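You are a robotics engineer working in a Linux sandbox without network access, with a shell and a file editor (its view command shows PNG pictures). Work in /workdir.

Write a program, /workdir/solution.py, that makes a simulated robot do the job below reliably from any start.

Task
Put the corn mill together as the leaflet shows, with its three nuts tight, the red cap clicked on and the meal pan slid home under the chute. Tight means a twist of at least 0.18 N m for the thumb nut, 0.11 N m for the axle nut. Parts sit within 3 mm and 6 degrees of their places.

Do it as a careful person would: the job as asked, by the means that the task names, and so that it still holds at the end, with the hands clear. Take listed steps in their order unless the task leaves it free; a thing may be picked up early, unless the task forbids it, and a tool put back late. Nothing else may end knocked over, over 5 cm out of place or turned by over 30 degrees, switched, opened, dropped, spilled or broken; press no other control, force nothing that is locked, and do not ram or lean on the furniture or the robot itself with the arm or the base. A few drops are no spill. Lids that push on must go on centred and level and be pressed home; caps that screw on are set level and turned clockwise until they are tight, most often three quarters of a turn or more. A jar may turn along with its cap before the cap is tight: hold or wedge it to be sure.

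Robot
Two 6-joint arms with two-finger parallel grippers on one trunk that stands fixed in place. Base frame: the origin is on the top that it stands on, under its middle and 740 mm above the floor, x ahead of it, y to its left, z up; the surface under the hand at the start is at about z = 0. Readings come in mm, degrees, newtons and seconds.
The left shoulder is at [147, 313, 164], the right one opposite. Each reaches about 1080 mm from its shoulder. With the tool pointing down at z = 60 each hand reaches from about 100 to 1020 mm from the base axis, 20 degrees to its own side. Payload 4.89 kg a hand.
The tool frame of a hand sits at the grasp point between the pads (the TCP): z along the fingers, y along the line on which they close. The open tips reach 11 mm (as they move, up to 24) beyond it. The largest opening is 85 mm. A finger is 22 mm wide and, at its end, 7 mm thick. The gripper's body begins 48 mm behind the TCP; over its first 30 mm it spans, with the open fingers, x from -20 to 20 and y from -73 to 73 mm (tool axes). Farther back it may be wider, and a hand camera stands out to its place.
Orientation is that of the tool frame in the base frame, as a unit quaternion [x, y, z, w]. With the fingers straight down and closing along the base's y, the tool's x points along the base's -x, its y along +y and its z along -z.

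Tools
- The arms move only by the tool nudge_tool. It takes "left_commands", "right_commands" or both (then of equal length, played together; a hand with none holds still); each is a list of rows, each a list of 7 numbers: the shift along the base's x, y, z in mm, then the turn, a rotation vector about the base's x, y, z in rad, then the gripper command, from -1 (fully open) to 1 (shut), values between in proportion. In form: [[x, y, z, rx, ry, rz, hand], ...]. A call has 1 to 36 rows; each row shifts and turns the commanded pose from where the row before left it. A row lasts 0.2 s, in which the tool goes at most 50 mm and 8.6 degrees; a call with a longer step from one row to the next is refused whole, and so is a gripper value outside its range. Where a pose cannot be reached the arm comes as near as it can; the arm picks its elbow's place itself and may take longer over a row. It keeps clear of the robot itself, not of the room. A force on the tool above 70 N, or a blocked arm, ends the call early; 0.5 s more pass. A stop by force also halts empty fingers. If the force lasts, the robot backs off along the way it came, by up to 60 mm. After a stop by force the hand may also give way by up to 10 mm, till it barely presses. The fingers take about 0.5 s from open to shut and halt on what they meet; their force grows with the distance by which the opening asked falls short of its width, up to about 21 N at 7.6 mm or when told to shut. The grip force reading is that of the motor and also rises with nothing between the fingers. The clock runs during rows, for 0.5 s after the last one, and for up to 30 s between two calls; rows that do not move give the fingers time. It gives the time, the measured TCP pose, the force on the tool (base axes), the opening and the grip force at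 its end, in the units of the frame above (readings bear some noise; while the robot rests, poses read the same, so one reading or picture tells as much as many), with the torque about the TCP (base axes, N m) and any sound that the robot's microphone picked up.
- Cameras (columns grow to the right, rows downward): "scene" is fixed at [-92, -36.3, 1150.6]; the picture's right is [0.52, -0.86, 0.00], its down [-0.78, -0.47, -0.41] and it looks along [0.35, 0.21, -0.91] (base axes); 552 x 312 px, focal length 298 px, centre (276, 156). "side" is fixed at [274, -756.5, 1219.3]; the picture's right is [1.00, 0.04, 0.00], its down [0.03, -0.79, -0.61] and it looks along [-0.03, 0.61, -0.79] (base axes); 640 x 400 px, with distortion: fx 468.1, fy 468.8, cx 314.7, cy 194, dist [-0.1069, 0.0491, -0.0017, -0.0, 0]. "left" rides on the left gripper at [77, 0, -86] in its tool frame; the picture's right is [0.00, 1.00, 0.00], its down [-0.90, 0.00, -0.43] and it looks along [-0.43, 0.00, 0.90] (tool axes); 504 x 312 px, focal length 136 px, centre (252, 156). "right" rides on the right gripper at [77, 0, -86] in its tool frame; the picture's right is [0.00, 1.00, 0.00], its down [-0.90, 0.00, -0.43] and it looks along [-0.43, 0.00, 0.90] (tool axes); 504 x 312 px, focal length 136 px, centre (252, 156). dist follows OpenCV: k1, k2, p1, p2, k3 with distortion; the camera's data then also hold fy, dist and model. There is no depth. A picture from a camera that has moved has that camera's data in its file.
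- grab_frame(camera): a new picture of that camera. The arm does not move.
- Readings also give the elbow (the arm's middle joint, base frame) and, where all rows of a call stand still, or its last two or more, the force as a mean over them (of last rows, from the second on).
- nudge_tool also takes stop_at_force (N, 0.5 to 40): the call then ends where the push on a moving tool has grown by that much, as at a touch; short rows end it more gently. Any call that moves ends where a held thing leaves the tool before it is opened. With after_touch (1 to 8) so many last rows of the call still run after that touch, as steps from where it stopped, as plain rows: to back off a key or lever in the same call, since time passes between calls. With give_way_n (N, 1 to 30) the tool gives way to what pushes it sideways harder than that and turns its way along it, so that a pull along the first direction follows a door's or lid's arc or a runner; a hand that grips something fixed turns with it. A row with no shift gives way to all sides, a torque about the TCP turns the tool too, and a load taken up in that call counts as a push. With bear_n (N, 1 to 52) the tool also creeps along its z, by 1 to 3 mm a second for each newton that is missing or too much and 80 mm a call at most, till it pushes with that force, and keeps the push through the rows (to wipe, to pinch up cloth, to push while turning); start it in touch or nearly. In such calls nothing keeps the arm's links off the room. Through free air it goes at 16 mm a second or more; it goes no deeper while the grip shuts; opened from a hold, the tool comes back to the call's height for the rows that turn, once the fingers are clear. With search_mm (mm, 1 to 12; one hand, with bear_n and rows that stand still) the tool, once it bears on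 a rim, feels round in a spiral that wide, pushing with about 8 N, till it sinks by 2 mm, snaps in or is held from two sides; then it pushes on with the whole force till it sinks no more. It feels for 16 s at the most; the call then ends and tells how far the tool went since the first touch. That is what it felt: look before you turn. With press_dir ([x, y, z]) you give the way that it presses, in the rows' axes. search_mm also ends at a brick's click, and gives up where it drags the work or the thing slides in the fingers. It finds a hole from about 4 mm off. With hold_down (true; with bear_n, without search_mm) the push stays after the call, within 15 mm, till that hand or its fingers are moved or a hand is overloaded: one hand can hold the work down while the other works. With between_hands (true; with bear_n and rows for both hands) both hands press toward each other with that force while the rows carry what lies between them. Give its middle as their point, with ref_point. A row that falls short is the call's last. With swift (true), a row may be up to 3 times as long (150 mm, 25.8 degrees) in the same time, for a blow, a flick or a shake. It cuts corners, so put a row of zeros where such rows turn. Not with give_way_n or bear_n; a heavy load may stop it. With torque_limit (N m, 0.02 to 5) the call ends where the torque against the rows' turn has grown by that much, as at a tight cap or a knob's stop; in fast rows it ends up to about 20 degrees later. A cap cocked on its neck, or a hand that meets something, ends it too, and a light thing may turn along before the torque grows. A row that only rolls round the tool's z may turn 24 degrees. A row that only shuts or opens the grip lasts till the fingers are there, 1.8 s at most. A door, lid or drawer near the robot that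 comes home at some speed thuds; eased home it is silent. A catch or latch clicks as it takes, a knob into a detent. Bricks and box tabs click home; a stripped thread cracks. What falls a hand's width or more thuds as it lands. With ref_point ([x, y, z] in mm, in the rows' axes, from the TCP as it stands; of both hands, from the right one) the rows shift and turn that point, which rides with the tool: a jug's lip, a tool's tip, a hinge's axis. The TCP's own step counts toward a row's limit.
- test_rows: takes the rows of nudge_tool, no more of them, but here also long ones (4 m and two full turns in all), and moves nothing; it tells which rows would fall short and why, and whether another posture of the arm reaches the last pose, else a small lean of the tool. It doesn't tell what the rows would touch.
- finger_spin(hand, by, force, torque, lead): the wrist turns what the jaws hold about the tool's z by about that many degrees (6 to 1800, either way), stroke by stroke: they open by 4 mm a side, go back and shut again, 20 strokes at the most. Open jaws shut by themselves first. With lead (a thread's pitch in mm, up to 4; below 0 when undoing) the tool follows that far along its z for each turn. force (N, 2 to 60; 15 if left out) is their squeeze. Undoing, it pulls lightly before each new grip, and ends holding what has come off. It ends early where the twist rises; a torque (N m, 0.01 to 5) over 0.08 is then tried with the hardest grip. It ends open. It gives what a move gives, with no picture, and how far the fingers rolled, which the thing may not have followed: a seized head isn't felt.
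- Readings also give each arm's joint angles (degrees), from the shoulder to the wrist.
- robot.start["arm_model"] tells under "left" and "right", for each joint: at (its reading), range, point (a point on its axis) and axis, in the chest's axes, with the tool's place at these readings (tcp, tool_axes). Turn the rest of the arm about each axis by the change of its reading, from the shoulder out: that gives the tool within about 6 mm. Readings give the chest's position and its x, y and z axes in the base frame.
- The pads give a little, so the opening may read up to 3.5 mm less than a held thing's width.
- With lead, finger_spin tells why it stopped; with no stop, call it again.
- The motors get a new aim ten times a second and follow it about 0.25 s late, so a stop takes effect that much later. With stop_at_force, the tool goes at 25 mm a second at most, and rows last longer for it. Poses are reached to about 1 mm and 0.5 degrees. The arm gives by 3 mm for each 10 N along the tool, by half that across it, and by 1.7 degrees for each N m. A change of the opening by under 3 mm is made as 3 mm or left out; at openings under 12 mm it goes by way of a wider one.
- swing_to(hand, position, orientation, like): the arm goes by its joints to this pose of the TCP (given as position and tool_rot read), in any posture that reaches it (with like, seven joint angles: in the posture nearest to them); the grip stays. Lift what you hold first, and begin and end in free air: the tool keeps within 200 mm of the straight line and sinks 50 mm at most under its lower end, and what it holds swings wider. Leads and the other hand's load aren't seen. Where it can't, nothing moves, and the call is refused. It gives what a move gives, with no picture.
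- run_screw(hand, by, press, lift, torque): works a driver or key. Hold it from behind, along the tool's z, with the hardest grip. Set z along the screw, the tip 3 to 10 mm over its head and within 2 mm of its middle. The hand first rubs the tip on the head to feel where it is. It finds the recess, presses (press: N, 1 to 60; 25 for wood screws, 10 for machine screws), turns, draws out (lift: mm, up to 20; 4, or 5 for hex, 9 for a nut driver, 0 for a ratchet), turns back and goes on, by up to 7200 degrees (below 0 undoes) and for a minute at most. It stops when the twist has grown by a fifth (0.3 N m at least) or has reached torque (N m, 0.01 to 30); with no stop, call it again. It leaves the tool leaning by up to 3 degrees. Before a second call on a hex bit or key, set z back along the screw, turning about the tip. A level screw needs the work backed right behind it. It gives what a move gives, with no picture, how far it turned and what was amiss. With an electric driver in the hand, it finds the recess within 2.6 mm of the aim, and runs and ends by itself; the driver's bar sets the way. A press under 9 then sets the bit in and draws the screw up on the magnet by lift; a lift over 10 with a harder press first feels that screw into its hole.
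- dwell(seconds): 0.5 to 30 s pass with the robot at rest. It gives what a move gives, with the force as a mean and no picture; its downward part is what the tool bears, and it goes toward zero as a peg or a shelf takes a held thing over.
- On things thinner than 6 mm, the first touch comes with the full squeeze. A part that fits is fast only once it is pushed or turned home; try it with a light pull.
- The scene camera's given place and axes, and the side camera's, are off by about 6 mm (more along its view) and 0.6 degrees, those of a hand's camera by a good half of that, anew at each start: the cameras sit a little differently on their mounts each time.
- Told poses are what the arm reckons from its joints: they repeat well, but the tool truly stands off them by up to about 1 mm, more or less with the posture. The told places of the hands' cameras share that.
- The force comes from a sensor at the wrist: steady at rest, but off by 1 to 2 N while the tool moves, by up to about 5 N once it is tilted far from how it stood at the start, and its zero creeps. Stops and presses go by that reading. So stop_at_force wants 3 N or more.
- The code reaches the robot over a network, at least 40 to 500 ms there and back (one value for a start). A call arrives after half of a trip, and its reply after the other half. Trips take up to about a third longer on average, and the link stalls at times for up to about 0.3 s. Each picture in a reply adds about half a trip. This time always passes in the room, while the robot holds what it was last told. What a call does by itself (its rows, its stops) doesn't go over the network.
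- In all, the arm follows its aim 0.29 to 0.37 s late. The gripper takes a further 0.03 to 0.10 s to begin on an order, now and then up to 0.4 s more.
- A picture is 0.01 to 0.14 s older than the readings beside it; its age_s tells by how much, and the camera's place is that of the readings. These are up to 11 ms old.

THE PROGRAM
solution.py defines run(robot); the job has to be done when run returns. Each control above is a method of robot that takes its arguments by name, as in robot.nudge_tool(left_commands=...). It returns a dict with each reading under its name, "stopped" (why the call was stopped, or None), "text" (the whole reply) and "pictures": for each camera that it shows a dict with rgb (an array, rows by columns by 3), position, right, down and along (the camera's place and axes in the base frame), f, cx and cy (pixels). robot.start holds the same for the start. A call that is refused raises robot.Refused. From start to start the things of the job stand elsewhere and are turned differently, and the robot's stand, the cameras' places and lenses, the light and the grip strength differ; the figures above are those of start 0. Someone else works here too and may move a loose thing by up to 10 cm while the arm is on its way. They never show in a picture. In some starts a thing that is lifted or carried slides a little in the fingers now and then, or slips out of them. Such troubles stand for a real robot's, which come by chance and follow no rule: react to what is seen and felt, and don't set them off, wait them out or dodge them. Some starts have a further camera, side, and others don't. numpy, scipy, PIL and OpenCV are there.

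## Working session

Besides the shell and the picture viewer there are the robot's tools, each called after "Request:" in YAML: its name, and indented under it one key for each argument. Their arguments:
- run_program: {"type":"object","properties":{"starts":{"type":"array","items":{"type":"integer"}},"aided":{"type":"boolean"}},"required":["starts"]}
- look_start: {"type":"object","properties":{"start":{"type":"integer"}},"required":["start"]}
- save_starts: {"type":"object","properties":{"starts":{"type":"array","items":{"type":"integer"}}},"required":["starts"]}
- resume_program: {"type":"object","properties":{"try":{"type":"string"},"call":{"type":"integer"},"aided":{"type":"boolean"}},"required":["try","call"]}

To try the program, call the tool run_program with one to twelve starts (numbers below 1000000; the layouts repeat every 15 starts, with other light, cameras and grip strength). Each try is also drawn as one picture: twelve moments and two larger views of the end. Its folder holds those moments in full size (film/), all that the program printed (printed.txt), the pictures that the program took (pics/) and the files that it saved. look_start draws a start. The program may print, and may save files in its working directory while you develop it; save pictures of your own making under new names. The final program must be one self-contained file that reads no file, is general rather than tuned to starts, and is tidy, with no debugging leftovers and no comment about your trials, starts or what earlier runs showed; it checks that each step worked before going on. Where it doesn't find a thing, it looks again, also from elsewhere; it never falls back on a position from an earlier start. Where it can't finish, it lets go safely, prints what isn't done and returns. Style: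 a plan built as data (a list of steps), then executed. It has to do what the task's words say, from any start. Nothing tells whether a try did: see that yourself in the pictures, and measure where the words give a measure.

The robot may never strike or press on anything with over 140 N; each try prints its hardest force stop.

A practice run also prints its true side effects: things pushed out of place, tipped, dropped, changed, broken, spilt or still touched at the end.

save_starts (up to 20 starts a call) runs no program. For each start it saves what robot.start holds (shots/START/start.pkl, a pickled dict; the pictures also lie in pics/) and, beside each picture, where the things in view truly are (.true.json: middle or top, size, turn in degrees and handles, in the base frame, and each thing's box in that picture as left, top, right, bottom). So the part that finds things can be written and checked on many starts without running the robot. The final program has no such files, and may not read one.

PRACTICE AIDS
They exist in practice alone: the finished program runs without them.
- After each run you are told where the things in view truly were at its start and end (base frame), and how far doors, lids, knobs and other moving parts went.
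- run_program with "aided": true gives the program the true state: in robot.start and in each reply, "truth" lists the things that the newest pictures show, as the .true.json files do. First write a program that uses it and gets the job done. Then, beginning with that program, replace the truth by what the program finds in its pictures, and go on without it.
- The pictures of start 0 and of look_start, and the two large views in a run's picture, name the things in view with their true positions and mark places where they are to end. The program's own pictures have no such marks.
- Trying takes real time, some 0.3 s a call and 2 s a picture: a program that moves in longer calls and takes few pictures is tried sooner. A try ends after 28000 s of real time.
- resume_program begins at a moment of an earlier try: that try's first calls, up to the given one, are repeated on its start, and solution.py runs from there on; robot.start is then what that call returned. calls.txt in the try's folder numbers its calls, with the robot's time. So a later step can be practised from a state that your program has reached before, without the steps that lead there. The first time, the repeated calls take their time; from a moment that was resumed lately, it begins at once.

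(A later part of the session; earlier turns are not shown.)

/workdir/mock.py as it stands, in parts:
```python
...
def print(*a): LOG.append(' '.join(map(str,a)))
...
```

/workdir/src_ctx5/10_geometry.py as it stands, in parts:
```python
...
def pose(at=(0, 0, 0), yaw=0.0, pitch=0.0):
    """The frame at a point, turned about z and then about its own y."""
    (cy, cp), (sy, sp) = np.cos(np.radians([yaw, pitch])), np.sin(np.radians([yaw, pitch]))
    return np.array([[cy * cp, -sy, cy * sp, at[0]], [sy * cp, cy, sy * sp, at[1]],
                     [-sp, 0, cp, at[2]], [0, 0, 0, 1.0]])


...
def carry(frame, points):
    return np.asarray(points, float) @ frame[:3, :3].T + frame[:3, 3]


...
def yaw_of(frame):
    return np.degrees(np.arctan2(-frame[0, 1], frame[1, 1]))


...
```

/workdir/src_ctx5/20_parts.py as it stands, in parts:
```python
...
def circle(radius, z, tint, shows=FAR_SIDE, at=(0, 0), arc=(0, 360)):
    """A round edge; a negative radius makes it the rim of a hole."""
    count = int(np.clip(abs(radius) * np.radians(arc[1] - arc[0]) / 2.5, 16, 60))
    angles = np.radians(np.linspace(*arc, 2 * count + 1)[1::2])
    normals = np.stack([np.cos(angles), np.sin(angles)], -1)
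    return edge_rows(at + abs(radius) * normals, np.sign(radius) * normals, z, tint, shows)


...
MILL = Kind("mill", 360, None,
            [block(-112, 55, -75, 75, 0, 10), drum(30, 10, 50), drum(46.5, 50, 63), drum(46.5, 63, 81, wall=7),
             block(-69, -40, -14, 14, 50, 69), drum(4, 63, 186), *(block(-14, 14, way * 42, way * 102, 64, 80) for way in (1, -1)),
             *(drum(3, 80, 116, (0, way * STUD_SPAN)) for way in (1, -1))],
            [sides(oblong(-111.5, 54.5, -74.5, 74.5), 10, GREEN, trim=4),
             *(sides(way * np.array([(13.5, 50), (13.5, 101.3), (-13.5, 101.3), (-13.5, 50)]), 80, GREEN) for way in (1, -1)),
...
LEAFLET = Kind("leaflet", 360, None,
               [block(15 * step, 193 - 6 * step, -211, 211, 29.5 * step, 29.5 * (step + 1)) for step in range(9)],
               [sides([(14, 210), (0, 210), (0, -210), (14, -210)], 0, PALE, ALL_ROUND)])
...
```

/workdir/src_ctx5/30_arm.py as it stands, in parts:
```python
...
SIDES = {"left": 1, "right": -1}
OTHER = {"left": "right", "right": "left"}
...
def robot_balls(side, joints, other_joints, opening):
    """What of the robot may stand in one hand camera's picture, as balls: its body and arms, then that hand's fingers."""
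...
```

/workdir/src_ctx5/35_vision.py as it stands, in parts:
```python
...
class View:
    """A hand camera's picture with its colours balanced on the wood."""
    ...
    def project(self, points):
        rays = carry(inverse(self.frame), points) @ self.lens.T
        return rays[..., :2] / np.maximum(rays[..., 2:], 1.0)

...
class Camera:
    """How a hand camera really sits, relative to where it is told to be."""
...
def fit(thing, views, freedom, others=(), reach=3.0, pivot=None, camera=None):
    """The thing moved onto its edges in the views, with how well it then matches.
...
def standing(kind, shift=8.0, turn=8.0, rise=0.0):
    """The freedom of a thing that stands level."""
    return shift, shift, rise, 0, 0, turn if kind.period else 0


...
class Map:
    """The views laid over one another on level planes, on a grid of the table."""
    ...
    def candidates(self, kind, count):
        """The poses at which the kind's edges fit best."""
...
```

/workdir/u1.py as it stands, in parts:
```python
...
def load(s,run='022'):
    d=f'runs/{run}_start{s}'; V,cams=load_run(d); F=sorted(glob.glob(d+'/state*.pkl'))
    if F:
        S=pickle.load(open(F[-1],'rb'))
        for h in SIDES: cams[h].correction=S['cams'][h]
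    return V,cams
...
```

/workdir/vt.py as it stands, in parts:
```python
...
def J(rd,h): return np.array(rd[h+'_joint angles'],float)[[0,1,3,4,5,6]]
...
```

```bash
cd /workdir && cat runs/027_start63/log.txt; cat runs/027_start63/calls.txt | cut -c1-200; for s in 84; do echo "== $s"; cat runs/027_start$s/log.txt | cut -c1-220 | head -40; done; echo; cat runs/027_start60/log.txt | cut -c1-220
```

```text
[52] !! Not done: meal pan, thrust ring, square drive sleeve, cone burr, feed worm, burr ring, corn hopper, stud spacer, stud spacer, thumb nut, thumb nut, spacing collar, mill crank, axle nut, crank grip, grip cap (the left camera could not be calibrated on the mill)
[56] END
1 6.6 s nudge_tool
2 10.5 s nudge_tool
3 11.0 s grab_frame
4 14.9 s nudge_tool
5 15.4 s grab_frame
6 17.8 s nudge_tool
7 18.3 s grab_frame
8 23.1 s nudge_tool
9 23.6 s grab_frame
10 28.4 s nudge_tool
11 28.9 s grab_frame
12 31.0 s nudge_tool
13 31.5 s grab_frame
14 38.1 s nudge_tool
15 38.5 s grab_frame
16 41.5 s nudge_tool
17 42.0 s grab_frame
18 44.8 s nudge_tool
19 45.3 s grab_frame
20 48.0 s nudge_tool
21 48.5 s grab_frame
22 51.9 s nudge_tool
23 52.4 s grab_frame
24 55.7 s nudge_tool
== 84
[174] prepared {'left': array([310.72, -71.06,   0.17]), 'right': array([309.45, -70.1 ,   0.07])} 14 []
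[200] PICK meal pan [ 490. -290.] right lean 0 worth 8.4 park 45 call 75
[207]   lifted w 56.1 held [-17.56   0.    33.85] true-est [-1.3 -0.   1.2] yaw -0.2 tilt 0/0.2
[211]   measured [-0.68 -0.04 -0.11] match 0.53 true-est [-0.7 -0.   1.2] yaw -0.6 tilt 0/0.1
[217]   sink to 8.5 stop foot [106.6   0.9   8.8] F [0.3 0.3 1. ] true-est [-0.   0.2 -0.8] yaw -0.6 tilt 0/0.1 
[221] !! meal pan: the pan does not slide home
[242] PICK meal pan [ 489. -290.] right lean 0 worth 10.6 park 45 call 100
[250]   lifted w 56.1 held [-18.     0.    35.12] true-est [-0.4  0.6  0.3] yaw 0.3 tilt 0/0.2
[254]   measured [-0.76 -0.05 -0.68] match 0.54 true-est [0.7 0.3 0.7] yaw 0.4 tilt 0/1.9
[259]   sink to 8.5 free foot [108.    0.1   9. ] F [ 0.  -0.2  1.8] true-est [ 0.6 -0.  -2. ] yaw 0.4 tilt 2/0.2 
[263] !! meal pan: the pan does not slide home
[290] PICK meal pan [ 488. -289.] right lean 0 worth 8.6 park 45 call 126
[298]   lifted w 56.1 held [ 0.2   0.   34.83] true-est [ 0.8 -0.4  0.6] yaw -0.4 tilt 0/0.4
[307]   measured [-0.08 -0.02 -0.03] match 0.53 true-est [ 0.1 -0.2  0.8] yaw -0.2 tilt 0/0.9
[312]   sink to 8.5 free foot [109.5  -0.4   8.7] F [ 0.8 -0.1  0.5] true-est [ 0.   0.5 -0.7] yaw -0.1 tilt 1/0.0 
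[317] !! meal pan: the pan does not slide home
[355] PICK meal pan [ 490. -290.] left lean 0 worth 5.0 park 45 call 155
[362]   lifted w 56.1 held [-18.18   0.    34.05] true-est [-1.5  0.1  1.1] yaw 0.5 tilt 0/0.2
[372]   measured [-0.58  0.46 -0.21] match 0.63 true-est [-0.4 -0.2  0.7] yaw 0.2 tilt 0/0.5
[377]   sink to 8.5 free foot [108.   -0.3   9.1] F [-1.8  0.3 -0.9] true-est [ 0.3  0.3 -1.1] yaw -0.3 tilt 0/0.2 
[381] !! meal pan: the pan does not slide home
[414] PICK meal pan [ 490. -290.] left lean 0 worth 4.8 park 45 call 183
[421]   lifted w 56.1 held [ 0.35  0.   33.46] true-est [ 1.7 -0.4  0. ] yaw 0.3 tilt 0/0.2
[425]   measured [0.48 0.03 0.06] match 0.58 true-est [ 0.9 -0.7  1.1] yaw -0.1 tilt 0/0.7
[430]   sink to 8.5 stop foot [108.2  -0.2   8.7] F [-0.5  0.4 -0.1] true-est [ 1.1  0.2 -0.7] yaw -0.2 tilt 0/0.2 
[435] !! meal pan: the pan does not slide home
[462] PICK meal pan [ 491. -293.] left lean 0 worth 4.5 park 45 call 209
[470]   lifted w 56.1 held [-17.6    0.    33.89] true-est [-1.2 -0.1  0.6] yaw -0.3 tilt 0/0.4
[479]   measured [-0.34  0.38  0.05] match 0.62 true-est [-0.2 -0.3  1.6] yaw 0.0 tilt 0/0.2
[484]   sink to 8.5 free foot [107.7  -0.2   9. ] F [ 0.4 -0.2 -0.8] true-est [-0.4  1.2 -1. ] yaw 0.0 tilt 0/0.3 
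[489] !! meal pan: the pan does not slide home
[524] PICK meal pan [ 492. -294.] right lean 0 worth 3.6 park 10 call 238
[532]   lifted w 56.1 held [-0.18  0.   34.36] true-est [0.4 0.2 1.1] yaw 0.1 tilt 0/0.3
[541]   measured [ 0.49 -0.06  0.02] match 0.36 true-est [-0.   0.1  0.4] yaw -0.0 tilt 0/1.3
[546]   sink to 8.5 free foot [108.4   0.3   9. ] F [0.5 0.1 0.2] true-est [ 0.2 -0.2 -1. ] yaw -0.0 tilt 1/0.3 
[553] !! meal pan: the pan does not slide home
[587] PICK meal pan [ 492. -294.] right lean 0 worth 6.8 park 10 call 267
[595]   lifted w 56.1 held [-17.02   0.    34.55] true-est [-0.6  0.4  0.3] yaw -0.3 tilt 0/0.3
[599]   measured [-0.57  0.01 -0.46] match 0.55 true-est [ 0.4 -0.   0.2] yaw 0.1 tilt 0/1.7
[604]   sink to 8.5 free foot [108.2   0.5   9.1] F [ 0.3 -0.7  0.4] true-est [-0.7  0.6 -1.1] yaw 0.2 tilt 1/0.3 

[87] prepared {'left': array([260.87, 130.27,  -0.17]), 'right': array([259.79, 129.88,  -0.18])} 16 []
[111] PICK meal pan [ 280. -275.] right lean 0 worth 13.4 park 45 call 49
[117] !! meal pan: the meal pan was not gripped
[128] PICK meal pan [ 279. -276.] right lean 0 worth 13.5 park 45 call 59
[128] !! meal pan: the meal pan has been moved
[142] PICK meal pan [ 257. -261.] left lean 0 worth 11.8 park 10 call 64
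[149]   lifted w 56.4 held [-18.41   0.    35.  ] true-est [1.8 0.2 0.6] yaw 0.6 tilt 0/0.2
[154]   measured [-0.54  0.06 -0.66] match 0.65 true-est [ 2.9 -0.1  1.1] yaw 0.7 tilt 0/2.4
[159]   sink to 8.5 stop foot [-107.9    0.5   17.9] F [-0.9 -0.5 -0.4] true-est [-2.   0.2 -0.9] yaw 0.8 tilt 1/0.1 
[159] !! meal pan: the pan does not stand between its rails
[210] PICK meal pan [ 255. -260.] left lean 0 worth 11.7 park 160 call 89
[218]   lifted w 56.0 held [ 0.22  0.   33.96] true-est [0.7 0.  1.1] yaw -0.1 tilt 0/0.3
[222]   measured [-0.67  0.02 -0.01] match 0.49 true-est [ 2.2 -0.4  0.9] yaw -0.9 tilt 0/2.3
[227]   sink to 8.5 stop foot [-107.5   -0.1   12.1] F [-0.1 -0.1  1.2] true-est [-1.3 -0.2 -2.1] yaw -0.9 tilt 2/0.3 
[235] DONE meal pan (array([-72.8,   0.1,  10. ]), 90.0, 0) call 106
[240] PICK thrust ring [405. 208.] left lean 0 worth 12.8 park 160 call 109
[247]   lifted w 27.9 held [-0.39  0.   26.57] true-est [2.  0.4 0.4] yaw 0.0 tilt 0/0.0
[250]   measured [ 0.24 -0.03  0.02] match 0.62 true-est [ 1.5  0.7 -0.5] yaw 0.0 tilt 0/0.4
[254]   sink to 119.5 stop foot [  0.1  -0.2 172.7] F [-0.1  0.   0.9] true-est [-2.  -0.1  0.3] yaw 0.0 tilt 0/0.4 
[261]   stay {'bear_n': 8, 'search_mm': 4} moved [  0.5   0.3 -61.5] z 137.8 F [-1.  -0.4  0.8] stopped in row 3 (left hand): it sank and bears again, or is held from true-est [-1.7 -0.4 -0.2] yaw 0.0 tilt 0/0.3 
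[261]   sink to 119.5 free foot [  0.8   0.1 111.2] F [-1.  -0.4  0.8] true-est [-1.7 -0.4 -0.2] yaw 0.0 tilt 0/0.3 
[265] DONE thrust ring (array([ 0.2,  0.1, 63. ]), 146.0, 0) call 124
[269] PICK square drive sleeve [404.  30.] left lean 0 worth 14.2 park 160 call 127
[275]   lifted w 16.0 held [-0.39  0.   99.63] true-est [ 2.1  0.5 -0.2] yaw 0.7 tilt 0/0.3
[278]   measured [ 0.03 -0.02 -0.02] match 0.37 true-est [ 2.2  0.5 -0.4] yaw 0.8 tilt 0/0.1
[285]   sink to 69.5 stop foot [  0.5  -0.2 173.2] F [-0.1  0.2 -1.3] true-est [-2.4 -0.1 -0.2] yaw -0.1 tilt 1/0.3 
[296]   stay {'bear_n': 8, 'search_mm': 4} moved [  1.5   0.6 -80.2] z 192.6 F [-0.4  0.3 -1. ]  true-est [-1.9  0.3  0. ] yaw -0.1 tilt 0/0.5 
[298]   sink to 69.5 stop foot [ 1.  -0.7 71.1] F [-0.5  0.2  0. ] true-est [-1.9  0.4 -0.1] yaw -0.1 tilt 0/0.5 
[299]   sink to 64.0 stop foot [ 1.  -0.6 71.3] F [-0.3  0.3 -1.8] true-est [-1.9  0.3 -0.3] yaw -0.1 tilt 0/0.5 
[302] DONE square drive sleeve (array([ 0.2,  0.1, 71. ]), 0.0, 0) call 145
[318] PICK cone burr [ 42. 581.] left lean 24 worth 12.3 park 160 call 148
[326]   lifted w 52.1 held [ 2.69  0.   24.94] true-est [0.1 0.2 0.6] yaw 2.7 tilt 0/0.0
[349] PICK cone burr [350. 340.] left lean 0 worth 12.5 park 160 call 165
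[357]   lifted w 51.7 held [-0.5   0.   21.43] true-est [ 0.8 -0.5  0.9] yaw -1.0 tilt 0/0.4
[361]   measured [ 0.07 -0.04  0.01] match 0.42 true-est [1.4 0.3 0.2] yaw -1.1 tilt 0/0.2
[366]   sink to 122.5 stop foot [ -0.6   0.2 168.9] F [-0.2  0.4 -2.1] true-est [ 0.8 -0.4 -0.9] yaw -1.1 tilt 0/0.0 
[391]   stay {'bear_n': 8, 'search_mm': 4} moved [ -1.6  -0.1 -52.6] z 137.7 F [ 2.8 -4.4  3.5]  true-est [ 1.3 -0.1 -1.3] yaw -1.3 tilt 1/0.8 
[391]   sink to 122.5 free foot [ -2.2  -0.2 116.3] F [ 2.8 -4.4  3.5] true-est [ 1.3 -0.1 -1.3] yaw -1.3 tilt 1/0.8 
[394] DONE cone burr (array([-0.8, -0.9, 74. ]), -93.0, 0) call 180
[421] PICK feed worm [ 92. 226.] right lean 0 worth 7.3 park 160 call 186
[428]   lifted w 34.8 held [-0.28  0.   45.24] true-est [ 0.5 -0.2 -0.4] yaw -0.8 tilt 0/0.0
[430]   measured [-0.07  0.14 -0.01] match 0.59 true-est [ 0.8  0.4 -0.2] yaw -0.8 tilt 0/0.1
[442]   sink to 96.5 stop foot [ 0.1  0.1 98. ] F [ 0.3 -0.6  1.1] true-est [ 0.1 -1.   0. ] yaw -1.2 tilt 0/0.3 
[443]   sink to 91.0 stop foot [ 0.1 -0.  98. ] F [0.1 0.3 1.7] true-est [ 0.1 -0.9  0. ] yaw -1.2 tilt 0/0.3 
[446] DONE feed worm (array([ 0.2, -0.9, 98. ]), -1.0, 0) call 202
[464] PICK burr ring [255. 461.] left lean 10 worth 11.9 park 10 call 207
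[471]   lifted w 27.9 held [-65.38   0.    35.73] true-est [11.6 -0.  49.5] yaw 0.2 tilt 17/0.9
[495] PICK burr ring [350. -60.] right lean 0 worth 11.7 park 10 call 224
[502]   lifted w 27.9 held [-61.41   0.    24.92] true-est [0.3 0.1 1. ] yaw 0.3 tilt 0/0.2
[504]   measured [-0.12 -0.03 -0.55] match 0.42 true-est [-0.1 -0.1  1.4] yaw 0.1 tilt 0/0.4
[515]   sink to 78.5 stop foot [-0.3  0.2 80.8] F [ 0.3 -0.1 -1.5] true-est [-0.5 -0.1 -0.8] yaw -0.2 tilt 0/0.2 
[516]   sink to 73.0 stop foot [-0.2  0.4 80.7] F [ 0.6  0.1 -1.7] true-est [ 0.4 -0.2 -0.7] yaw -0.3 tilt 0/0.1 
[520] DONE burr ring (array([ 0.2,  0.1, 80. ]), -90.0, 0) call 239
[525] PICK corn hopper [ 494. -139.] right lean 0 worth 13.9 park 10 call 242
[534]   lifted w 27.9 held [-78.51   0.    24.46] true-est [ 1.7 -0.7  0.5] yaw -0.4 tilt 0/0.3
[538]   measured [ 0.21  0.01 -3.86] match 0.25 true-est [ 1.2 -0.3  4.1] yaw -0.8 tilt 0/2.8
[548]   sink to 90.5 stop foot [-0.2  0.2 98.9] F [ 0.3  1.4 -0.6] true-est [ 0.4 -1.  -3.9] yaw 0.2 tilt 1/0.1 
[566]   stay {'bear_n': 8, 'search_mm': 4} moved [ 0.   0.2 -8.6] z 114.9 F [-4.4 -4.8 10.1]  true-est [-2.1 -1.3  1.5] yaw 1.2 tilt 0/0.4 
[567]   sink to 90.5 free foot [ 2.3  0.5 90.5] F [-4.7 -4.5 10.1] true-est [-2.1 -1.4  1.5] yaw 1.2 tilt 0/0.4 
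[568]   sink to 85.0 stop foot [ 2.1  0.7 90.5] F [-2.1 -1.6  2.2] true-est [-1.9 -1.6  1.5] yaw 1.0 tilt 0/0.6 
[572] DONE corn hopper (array([ 0.2,  0.1, 92. ]), -91.0, 0) call 260
[576] PICK stud spacer [100.  91.] right lean 0 worth 12.5 park 10 call 263
[582]   lifted w 19.2 held [ 0.26  0.   25.61] true-est [ 0.5  0.1 -0. ] yaw 0.0 tilt 0/0.0
[585]   measured [0.1  0.03 0.01] match 0.51 true-est [-0.2 -0.2  0.4] yaw 0.0 tilt 0/0.3
[592]   sink to 95.5 free foot [-0.  87.8 97. ] F [ 0.3 -0.1  3.3] true-est [0.2 0.3 0. ] yaw 0.0 tilt 0/0.4 
[594]   sink to 90.0 stop foot [-0.1 88.  96.9] F [0.7 0.2 1.9] true-est [0.3 0.1 0.1] yaw 0.0 tilt 0/0.5 
[597] DONE stud spacer (array([ 0.2, 88.1, 97. ]), -124.0, 0) call 279
[601] PICK stud spacer [183.  -0.] right lean 0 worth 12.5 park 10 call 282
[608]   lifted w 19.6 held [ 1.03  0.   25.82] true-est [-0.1  0.2  0.1] yaw 0.0 tilt 0/0.0
[609]   measured [-0.11  0.08 -0.01] match 0.38 true-est [ 0.5 -0.1  0.6] yaw 0.0 tilt 0/0.3
[616]   sink to 95.5 stop foot [  0.4 -87.7  97. ] F [0.2 0.2 2.1] true-est [-0.2 -0.2  0. ] yaw 0.0 tilt 0/0.2 
[618]   sink to 90.0 stop foot [  0.4 -87.6  96.9] F [0.3 0.5 2. ] true-est [-0.2 -0.3  0.1] yaw 0.0 tilt 0/0.3 
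[621] DONE stud spacer (array([  0.2, -87.9,  97. ]), 84.0, 0) call 298
[625] PICK thumb nut [264. 300.] right lean 0 worth 9.8 park 10 call 301
[633]   lifted w 27.2 held [-0.18  0.   29.22] true-est [ 0.2 -0.5  0.4] yaw 0.0 tilt 2/0.1
[635]   measured [ 0.03  0.12 -0.  ] match 0.64 true-est [ 0.4 -0.   0.1] yaw 0.0 tilt 2/0.1
[640]   sink to 109.5 stop foot [  0.1  88.2 110.8] F [0.4 0.3 1. ] true-est [ 0.1 -0.   0.2] yaw 0.0 tilt 0/0.1 
[644]   hold: room was 229 T 0.00 F [0.4 0.3 1. ] w 27.9 z 139.9/140.0 (111.0, -77.0)
[657]   hold: room was 12 T 0.01 F [0.1 0.1 0.8] w 27.2 z 138.9/139.1 (110.0, -33.0)
[668]   hold: room was 12 T 0.04 F [0.7 0.9 3.9] w 27.9 z 138.5/138.2 (109.0, 11.0)
[680]   hold: room was 12 T 0.05 F [ 0.9 -3.4  3. ] w 27.2 z 137.0/137.4 (108.0, 55.0)
[691]   hold: room was 12 T 0.02 F [ 1.7 -2.8  3.4] w 27.9 z 135.9/136.5 (107.0, 100.0)
[703]   hold: room was 12 T 0.02 F [ 1.9 -2.5  3.5] w 26.8 z 134.9/135.6 (106.0, 144.0)
[715]   hold: room was 12 T 0.03 F [ 3.  -6.1  3.5] w 27.9 z 134.0/134.7 (106.0, -172.0)
[726]   hold: room was 15 T -0.05 F [0.6 0.1 0.5] w 27.2 z 134.2/134.0 (105.0, -124.0)
[729]   tighten most 0.34 T 0.35 slack 0.01 room 296 true-est [-0.1  0.1  0. ] yaw 0.0 tilt 0/0.3 
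[732] DONE thumb nut (array([  0.2,  88.1, 105. ]), -156.0, 0) call 349
[753] PICK thumb nut [ 168. -255.] left lean 0 worth 7.4 park 160 call 354
[760]   lifted w 27.6 held [-0.99  0.   28.54] true-est [ 1.4  0.1 -0.3] yaw 0.0 tilt 1/0.0
[763]   measured [-0.26  0.19 -0.02] match 0.68 true-est [1.6 0.2 0.1] yaw 0.0 tilt 1/0.5
[766]   sink to 109.5 stop foot [ -0.5 -87.8 116.9] F [-0.3 -0.1  0.2] true-est [-0.4  0.5  0.1] yaw 0.0 tilt 1/0.6 
[769]   stay {'bear_n': 8, 'search_mm': 4} moved [ 0.3 -1.1 -6.3] z 139.1 F [-0.1 -0.8  1. ] stopped in row 3 (left hand): it sank and bears again, or is held from true-est [-0.8  0.9  0.4] yaw 0.0 tilt 0/0.4 
[770]   sink to 109.5 free foot [ -0.1 -89.2 110.6] F [-0.9  0.4  3. ] true-est [-0.8  0.9  0.4] yaw 0.0 tilt 0/0.4 
[775]   hold: room was 153 T 0.00 F [-0.9  0.4  3. ] w 27.2 z 138.7/139.1 (111.0, -23.0)
[787]   hold: room was 12 T 0.04 F [-1.  -0.1 -0.3] w 27.9 z 138.2/138.2 (110.0, 22.0)
[797]   hold: room was 12 T 0.02 F [-4.7  2.5  3.4] w 27.2 z 136.2/137.3 (109.0, 67.0)
[807]   hold: room was 12 T 0.04 F [-1.3 -1.6 -0.1] w 27.9 z 135.8/136.5 (108.0, 112.0)
[818]   hold: room was 12 T 0.03 F [-0.8  0.3  0.2] w 27.2 z 135.4/135.6 (107.0, 156.0)
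[830]   hold: room was 12 T 0.03 F [-3.8  2.2  0. ] w 27.9 z 134.2/134.7 (106.0, -159.0)
[840]   hold: room was 12 T 0.03 F [-3.3  2.6  0.2] w 27.2 z 133.0/133.8 (106.0, -114.0)
[848]   hold: room was 147 T -0.06 F [-1.5  0.9 -0.3] w 27.2 z 133.2/133.3 (105.0, 68.0)
[856]   tighten most 0.32 T 0.32 slack 0.0 room 249 true-est [0.2 0.2 0.7] yaw 0.0 tilt 0/0.5 
[859] DONE thumb nut (array([  0.2, -87.9, 105. ]), -8.0, 0) call 408
[883] PICK spacing collar [190. 293.] right lean 0 worth 9.5 park 160 call 414
[890]   lifted w 31.5 held [ 0.67  0.   28.24] true-est [ 0.8  0.1 -0.3] yaw 0.1 tilt 0/0.0
[893]   measured [ 0.2  -0.03  0.01] match 0.70 true-est [-0.1  0.   0.3] yaw 0.6 tilt 0/0.3
[901]   sink to 134.5 free foot [ -0.   -0.  135.9] F [ 0.6 -0.4  3.6] true-est [0.2 0.2 0.1] yaw 0.0 tilt 0/0.2 
[902]   sink to 129.0 stop foot [  0.    0.1 136. ] F [ 0.1 -0.5  2. ] true-est [0.2 0.1 0. ] yaw 0.0 tilt 0/0.2 
[905] DONE spacing collar (array([  0.2,   0.1, 136. ]), -90.0, 0) call 429
[917] PICK mill crank [427. 475.] left lean 0 worth 12.1 park 10 call 433
[926]   lifted w 34.0 held [ 1.74  0.   28.27] true-est [ 1.2 -0.5  0. ] yaw 1.6 tilt 0/0.3
[930]   measured [-0.03  0.02 -0.01] match 0.20 true-est [0.8 0.1 1.5] yaw 0.7 tilt 0/0.3
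[938]   sink to 150.5 stop foot [  0.1  -0.3 152.5] F [-0.5 -0.5 -0.5] true-est [-0.5 -0.2 -0.5] yaw 1.2 tilt 0/0.3 
[939]   sink to 145.0 stop foot [ -0.2  -0.2 152.5] F [ 0.  -0.4 -2.2] true-est [-1.2 -0.3 -0.5] yaw 1.2 tilt 0/0.3 
[942] DONE mill crank (array([  0.7,  -0.2, 152. ]), 1.0, 0) call 448
[955] PICK axle nut [366. 116.] left lean 24 worth 12.6 park 10 call 451
[962]   lifted w 33.2 held [ 2.67  0.   33.37] true-est [ 2.3 -0.3 -0.7] yaw 0.0 tilt 0/0.0
[977] PICK axle nut [390.  60.] left lean 0 worth 14.3 park 10 call 467
[984]   lifted w 34.0 held [-0.03  0.   28.21] true-est [ 0.9  0.5 -0.1] yaw 0.0 tilt 0/0.0
[987]   measured [ 0.05 -0.12  2.78] match 0.15 true-est [ 1.3  0.4 -3. ] yaw 0.0 tilt 0/0.0
[993]   sink to 178.5 free foot [ -0.1   0.3 178.4] F [-1.   0.5 -0.4] true-est [-0.7 -0.6  2.6] yaw 0.0 tilt 0/0.2 
[997]   hold: room was 293 T 0.00 F [-1.   0.5 -0.4] w 34.0 z 209.4/209.4 (180.0, 126.0)
[1007]   hold: room was 12 T 0.04 F [-3.1 -2.1 -0.2] w 32.9 z 208.4/208.3 (179.0, 170.0)
[1018]   hold: room was 12 T 0.03 F [-6.6 -5.   2.1] w 34.0 z 206.9/207.2 (178.0, -146.0)
[1029]   hold: room was 13 T 0.00 F [-5.6 -5.3  2.1] w 32.9 z 206.2/206.1 (177.0, -100.0)
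[1041]   hold: room was 13 T 0.01 F [-10.2  -3.8   3.2] w 34.0 z 205.2/205.0 (176.0, -50.0)
[1052]   hold: room was 13 T 0.02 F [-12.   -7.9   2.4] w 34.0 z 204.0/203.9 (175.0, 37.0)
[1063]   hold: room was 12 T 0.01 F [-11.4  -9.2  -0.5] w 33.6 z 203.4/202.8 (174.0, 149.0)
[1076]   hold: room was 13 T 0.01 F [-12.3 -10.2   2.5] w 32.9 z 201.8/202.4 (173.0, -71.0)
[1084]   hold: room was 183 T -0.07 F [-2.6 -0.6 -0.4] w 33.6 z 202.3/202.4 (173.0, 147.0)
[1087]   tighten most 0.53 T 0.53 slack 0.0 room 303 true-est [-0.   0.5  1.9] yaw 0.0 tilt 0/0.3 
[1090] DONE axle nut (array([  0.2,   0.1, 173. ]), 125.0, 0) call 520
[1102] PICK crank grip [  78. -214.] left lean 0 worth 12.1 park 160 call 524
[1109]   lifted w 26.8 held [ 0.03  0.   44.21] true-est [ 1.7  0.1 -0.7] yaw 0.0 tilt 0/0.0
[1114]   measured [ 0.12 -0.32  0.02] match 0.81 true-est [ 2.4  0.7 -0.4] yaw 0.0 tilt 1/0.4
[1114]   pin [ 0.07  1.24 -0.  ] match 0.35 true-est [-0.4 -0.6  0.4] yaw 0.3 tilt 0/0.0
[1121]   sink to 159.5 free foot [100.    1.3 159.6] F [-1.3 -0.2  0.4] true-est [ 0.1 -1.6  0.4] yaw 0.0 tilt 0/0.4 
[1123]   sink to 154.0 stop foot [100.3   1.  158. ] F [0.3 0.5 1.3] true-est [-0.1 -2.3  0. ] yaw 0.0 tilt 1/0.5 
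[1125] DONE crank grip (array([100.2,   0.1, 162. ]), 13.0, 0) call 539
[1141] PICK grip cap [269.   2.] left lean 10 worth 4.1 park 160 call 543
[1148]   lifted w 17.7 held [-3.83  0.   29.53] true-est [-0.2 -0.2 -0.6] yaw 0.0 tilt 0/0.0
[1162] PICK grip cap [330. -20.] left lean 0 worth 14.4 park 160 call 559
[1168]   lifted w 18.1 held [ 0.03  0.   28.44] true-est [ 0.8  0.  -0.3] yaw 0.0 tilt 0/0.2
[1171]   measured [-0.09  0.04 -0.01] match 0.22 true-est [-0.1 -0.  -0.2] yaw 0.0 tilt 0/0.2
[1171]   pin [-0.01  1.16  0.  ] match 0.06 true-est [-0.4 -0.3 -0.6] yaw -0.7 tilt 1/0.0
[1178]   sink to 203.5 stop foot [100.6   1.  206.5] F [-1.1 -0.4  1.8] true-est [ 0.5  0.7 -0.5] yaw 0.0 tilt 1/0.5 
[1188]   stay {'bear_n': 20} moved [ 0.5 -0.8 -3.5] z 238.6 F [ 2.8 -1.9 17.2]   
[1189]   stay {'bear_n': 28} moved [ -0.3   0.6 -10.8] z 227.8 F [ 1.2 -1.2 12.4]   
[1189]     SOUND heard: snap ['heard']
[1191]   stay {'bear_n': 36} moved [ 1.2 -0.1 -2.8] z 225.0 F [ 3.4  0.  33.3]   heard: snap
[1195] DONE grip cap (array([ 98.2,  18.1, 202. ]), 64.0, 0) call 584
[1208] END
```

View /workdir/runs/027_start63/film.png

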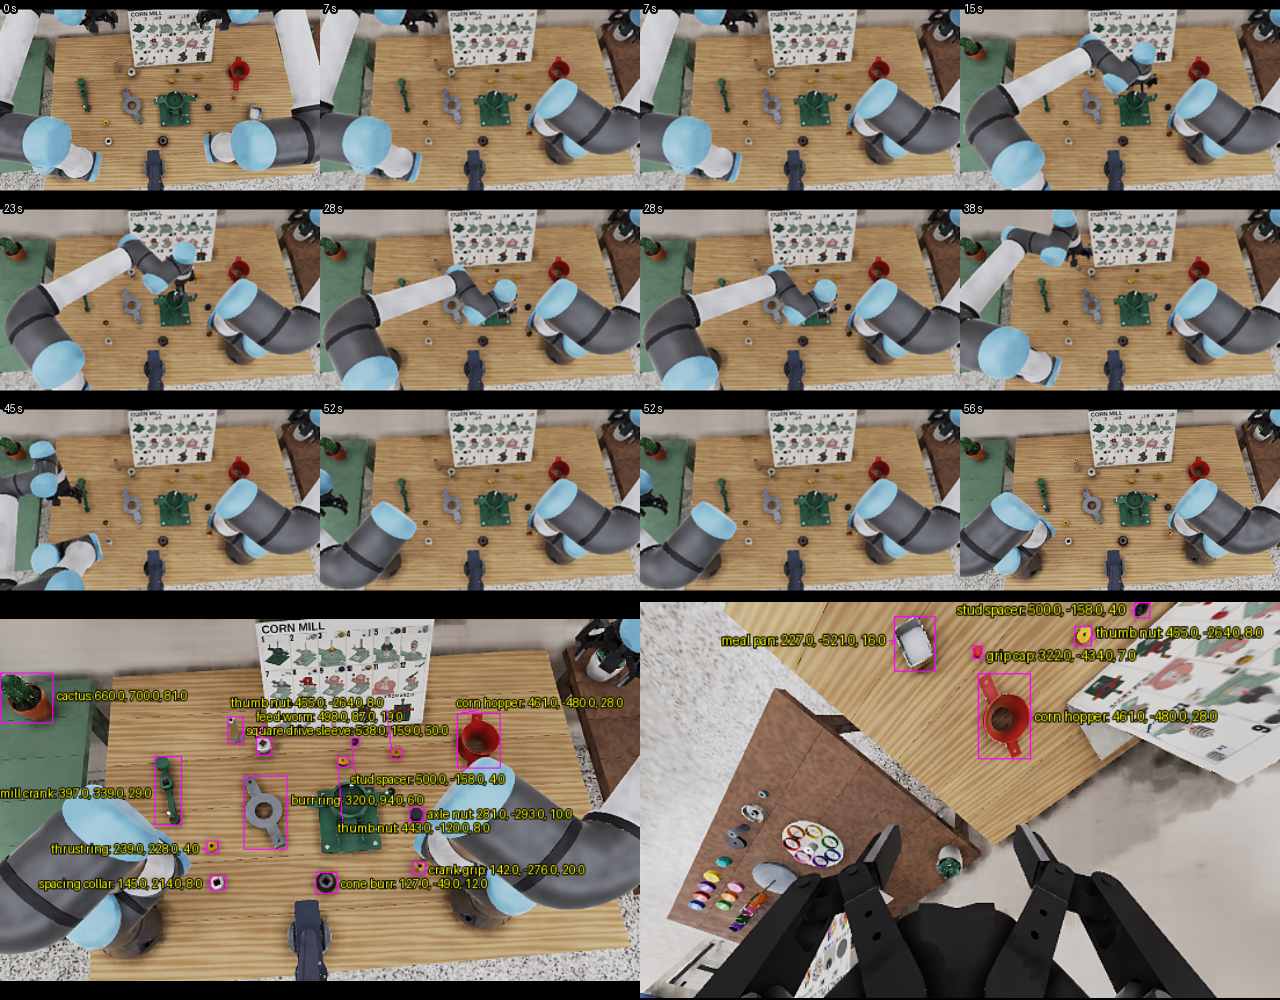

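```bash
cd /workdir && cat u1.py; cat > w1.py <<'EOF'
import glob,pickle,sys
exec(''.join(open(f).read() for f in sorted(glob.glob('/workdir/src/*.py'))))
np.set_printoptions(suppress=True,precision=2,linewidth=160)
def loadv(d,cams=None):
    cams=cams or {h:Camera() for h in SIDES}; V=[]
    for f in sorted(glob.glob(d+'/v*.pkl')):
        r=pickle.load(open(f,'rb')); h=r['side']; rd=r['rd']; J=lambda h:np.array(rd[h+'_joint angles'],float)[[0,1,3,4,5,6]]
        v=View(r['picture'],cams[h],*robot_balls(h,J(h),J(OTHER[h]),rd[h+'_gripper_width'])); v.r=r; v.side=h; v.tag=r['tag']; V.append(v)
    return V
def draw(v,things,scale=2):
    im=cv2.resize(np.asarray(v.r['picture']['rgb'])[...,::-1].copy(),None,fx=scale,fy=scale,interpolation=cv2.INTER_CUBIC)
    for t in things:
        for p in v.project(carry(t.pose,t.kind.edges[:,:3])): cv2.circle(im,tuple(((p+.5)*scale).astype(int).tolist()),0,(255,0,255),-1)
    return im
def sheet(ims,name,n=2):
    while len(ims)%n: ims.append(0*ims[0])
    cv2.imwrite('/workdir/v/'+name+'.png',np.vstack([np.hstack(ims[i:i+n]) for i in range(0,len(ims),n)]))
EOF
cat > w2.py <<'EOF'
exec(open('w1.py').read())
for s in (63,84):
    V=loadv(f'runs/027_start{s}')[:13]
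    t=Map(V[:2],4.0); ms=t.candidates(MILL,3); print(s,[(m.pose[:2,3],yaw_of(m.pose),m.match) for m in ms],[(m.pose[:2,3],yaw_of(m.pose),m.match) for m in t.candidates(LEAFLET,3)])
    mill=ms[0]; near,wide=V[2:8],V[8:13]
    for views,reach in ((near,5),(near+wide[:2],2)):
        mill=fit(mill,views,standing(MILL,rise=.7),reach=reach,camera=V[0].camera); print(mill.pose[:3,3],yaw_of(mill.pose),mill.match,V[0].camera.correction[:3,3])
    sheet([draw(v,[mill],1) for v in V[:9]],f'cal{s}',3)
EOF
python w2.py; grep -h "cap\|crank" runs/027_start62/log.txt | cut -c1-200; grep -h "bear_n': 20\|bear_n': 28\|bear_n': 36" runs/027*/log.txt | cut -c1-200
```

```text
from vt import *
import sys
def load(s,run='022'):
    d=f'runs/{run}_start{s}'; V,cams=load_run(d); F=sorted(glob.glob(d+'/state*.pkl'))
    if F:
        S=pickle.load(open(F[-1],'rb'))
        for h in SIDES: cams[h].correction=S['cams'][h]
    return V,cams
if __name__=='__main__':
    s=int(sys.argv[1]); name=sys.argv[2]
    V,cams=load(s); ims=[]
    for v in V:
        if name in v.tag and not v.tag.startswith('done'):
            T=[t for t in v.truth if name in t['name']]
            t=min(T,key=lambda t:length(np.array(t['centre'])-v.tool[:3,3])) if T else None
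            print(v.tag,v.side,v.rd['clock'],v.tool[:3,3],'yaw %.0f lean %.0f'%(yaw_of(v.tool),180-lean_of(v.tool)),'w',v.rd[v.side+'_gripper_width'],J(v.rd,v.side),t and t['centre'])
            if len(ims)<int(sys.argv[3]): 
                im=draw(v,[Thing(KINDS[t['name']],true_pose(t))] if t else [],1).astype(float); im[np.isfinite(v.free)]*=[.5,.5,1]; ims.append(im.astype(np.uint8))
    save('u1',grid(ims,3))
63 [(array([ 320., -128.]), np.float64(0.0), np.float64(0.29772746562957764)), (array([ 460., -468.]), np.float64(-128.98341700325201), np.float64(0.1444794237613678)), (array([452., 304.]), np.float64(84.33938744325721), np.float64(0.10321271419525146))] [(array([ 540., -140.]), np.float64(0.0), np.float64(0.9072365760803223)), (array([476., 536.]), np.float64(-90.65811307511729), np.float64(0.5713261961936951)), (array([696.,  72.]), np.float64(-90.65811307511729), np.float64(0.5399371385574341))]
[ 317.08 -125.6    -0.  ] -4.067766493259779 0.10947648385278257 [ 0.44  0.09 -0.08]
[ 316.36 -125.4    -0.02] -4.263757795769252 0.12875494220105257 [0.39 0.14 0.03]
84 [(array([312., -72.]), np.float64(179.6795645530262), np.float64(0.3051069974899292)), (array([ 388., -372.]), np.float64(172.3457047753517), np.float64(0.13239340484142303)), (array([460., 272.]), np.float64(29.335439110698157), np.float64(0.12099690735340118))] [(array([ 540., -100.]), np.float64(0.0), np.float64(0.8919268250465393)), (array([ 672., -320.]), np.float64(88.90897238297099), np.float64(0.6397583484649658)), (array([ 448., -704.]), np.float64(-90.65811307511729), np.float64(0.5875579714775085))]
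[310.65 -71.05   0.12] -179.91560003283723 0.4383222711717183 [ 1.53 -0.92  5.78]
[310.72 -71.06   0.17] -179.9799933778522 0.43947710037088533 [ 1.43 -0.08  5.91]
[928] PICK mill crank [429. 317.] left lean 0 worth 12.0 park 10 call 482
[940] !! mill crank: the left arm did not arrive: stopped in row 7 (left hand): the held thing left the tool; the commanded pose is now the measured one
[950] PICK mill crank [413. 143.] right lean 0 worth 13.3 park 10 call 495
[950] !! mill crank: the mill crank has been moved
[960] PICK mill crank [428. 195.] right lean 0 worth 13.3 park 10 call 499
[992] DONE mill crank (array([  0.6,   0.7, 152. ]), -2.0, 0) call 516
[1106] PICK crank grip [ 204. -193.] right lean 0 worth 13.9 park 10 call 573
[1126] DONE crank grip (array([ 99.1,  -3.9, 162. ]), 80.0, 0) call 587
[1131] PICK grip cap [ 322. -204.] right lean 0 worth 13.9 park 10 call 590
[1163] DONE grip cap (array([100.1,  -3.9, 202. ]), -65.0, 0) call 614
[1188]   stay {'bear_n': 20} moved [ 0.5 -0.8 -3.5] z 238.6 F [ 2.8 -1.9 17.2]   
[1189]   stay {'bear_n': 28} moved [ -0.3   0.6 -10.8] z 227.8 F [ 1.2 -1.2 12.4]   
[1191]   stay {'bear_n': 36} moved [ 1.2 -0.1 -2.8] z 225.0 F [ 3.4  0.  33.3]   heard: snap
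[1113]   stay {'bear_n': 20} moved [ 0.8 -0.6 -3.7] z 233.9 F [ 1.5  0.  17.2]   heard: snap
[1159]   stay {'bear_n': 20} moved [ 1.3 -0.3 -3.8] z 233.5 F [ 3.8  1.7 17.5]   heard: snap
[1259]   stay {'bear_n': 20} moved [ 1.4  0.1 -4.5] z 233.5 F [ 2.6  0.5 18.7]   heard: snap
[1066]   stay {'bear_n': 20} moved [ 0.9  0.  -4. ] z 233.6 F [ 1.1 -0.5 19.5]   heard: snap
[1062]   stay {'bear_n': 20} moved [ 1.3 -0.1 -3.8] z 233.8 F [ 1.7  0.6 17.1]   heard: snap
[943]   stay {'bear_n': 20} moved [ 0.8  0.6 -4. ] z 233.8 F [ 4.6 -1.  17.4]   heard: snap
[971]   stay {'bear_n': 20} moved [ 0.9 -0.2 -3.6] z 233.8 F [ 2.7  1.  18. ]   heard: snap
```

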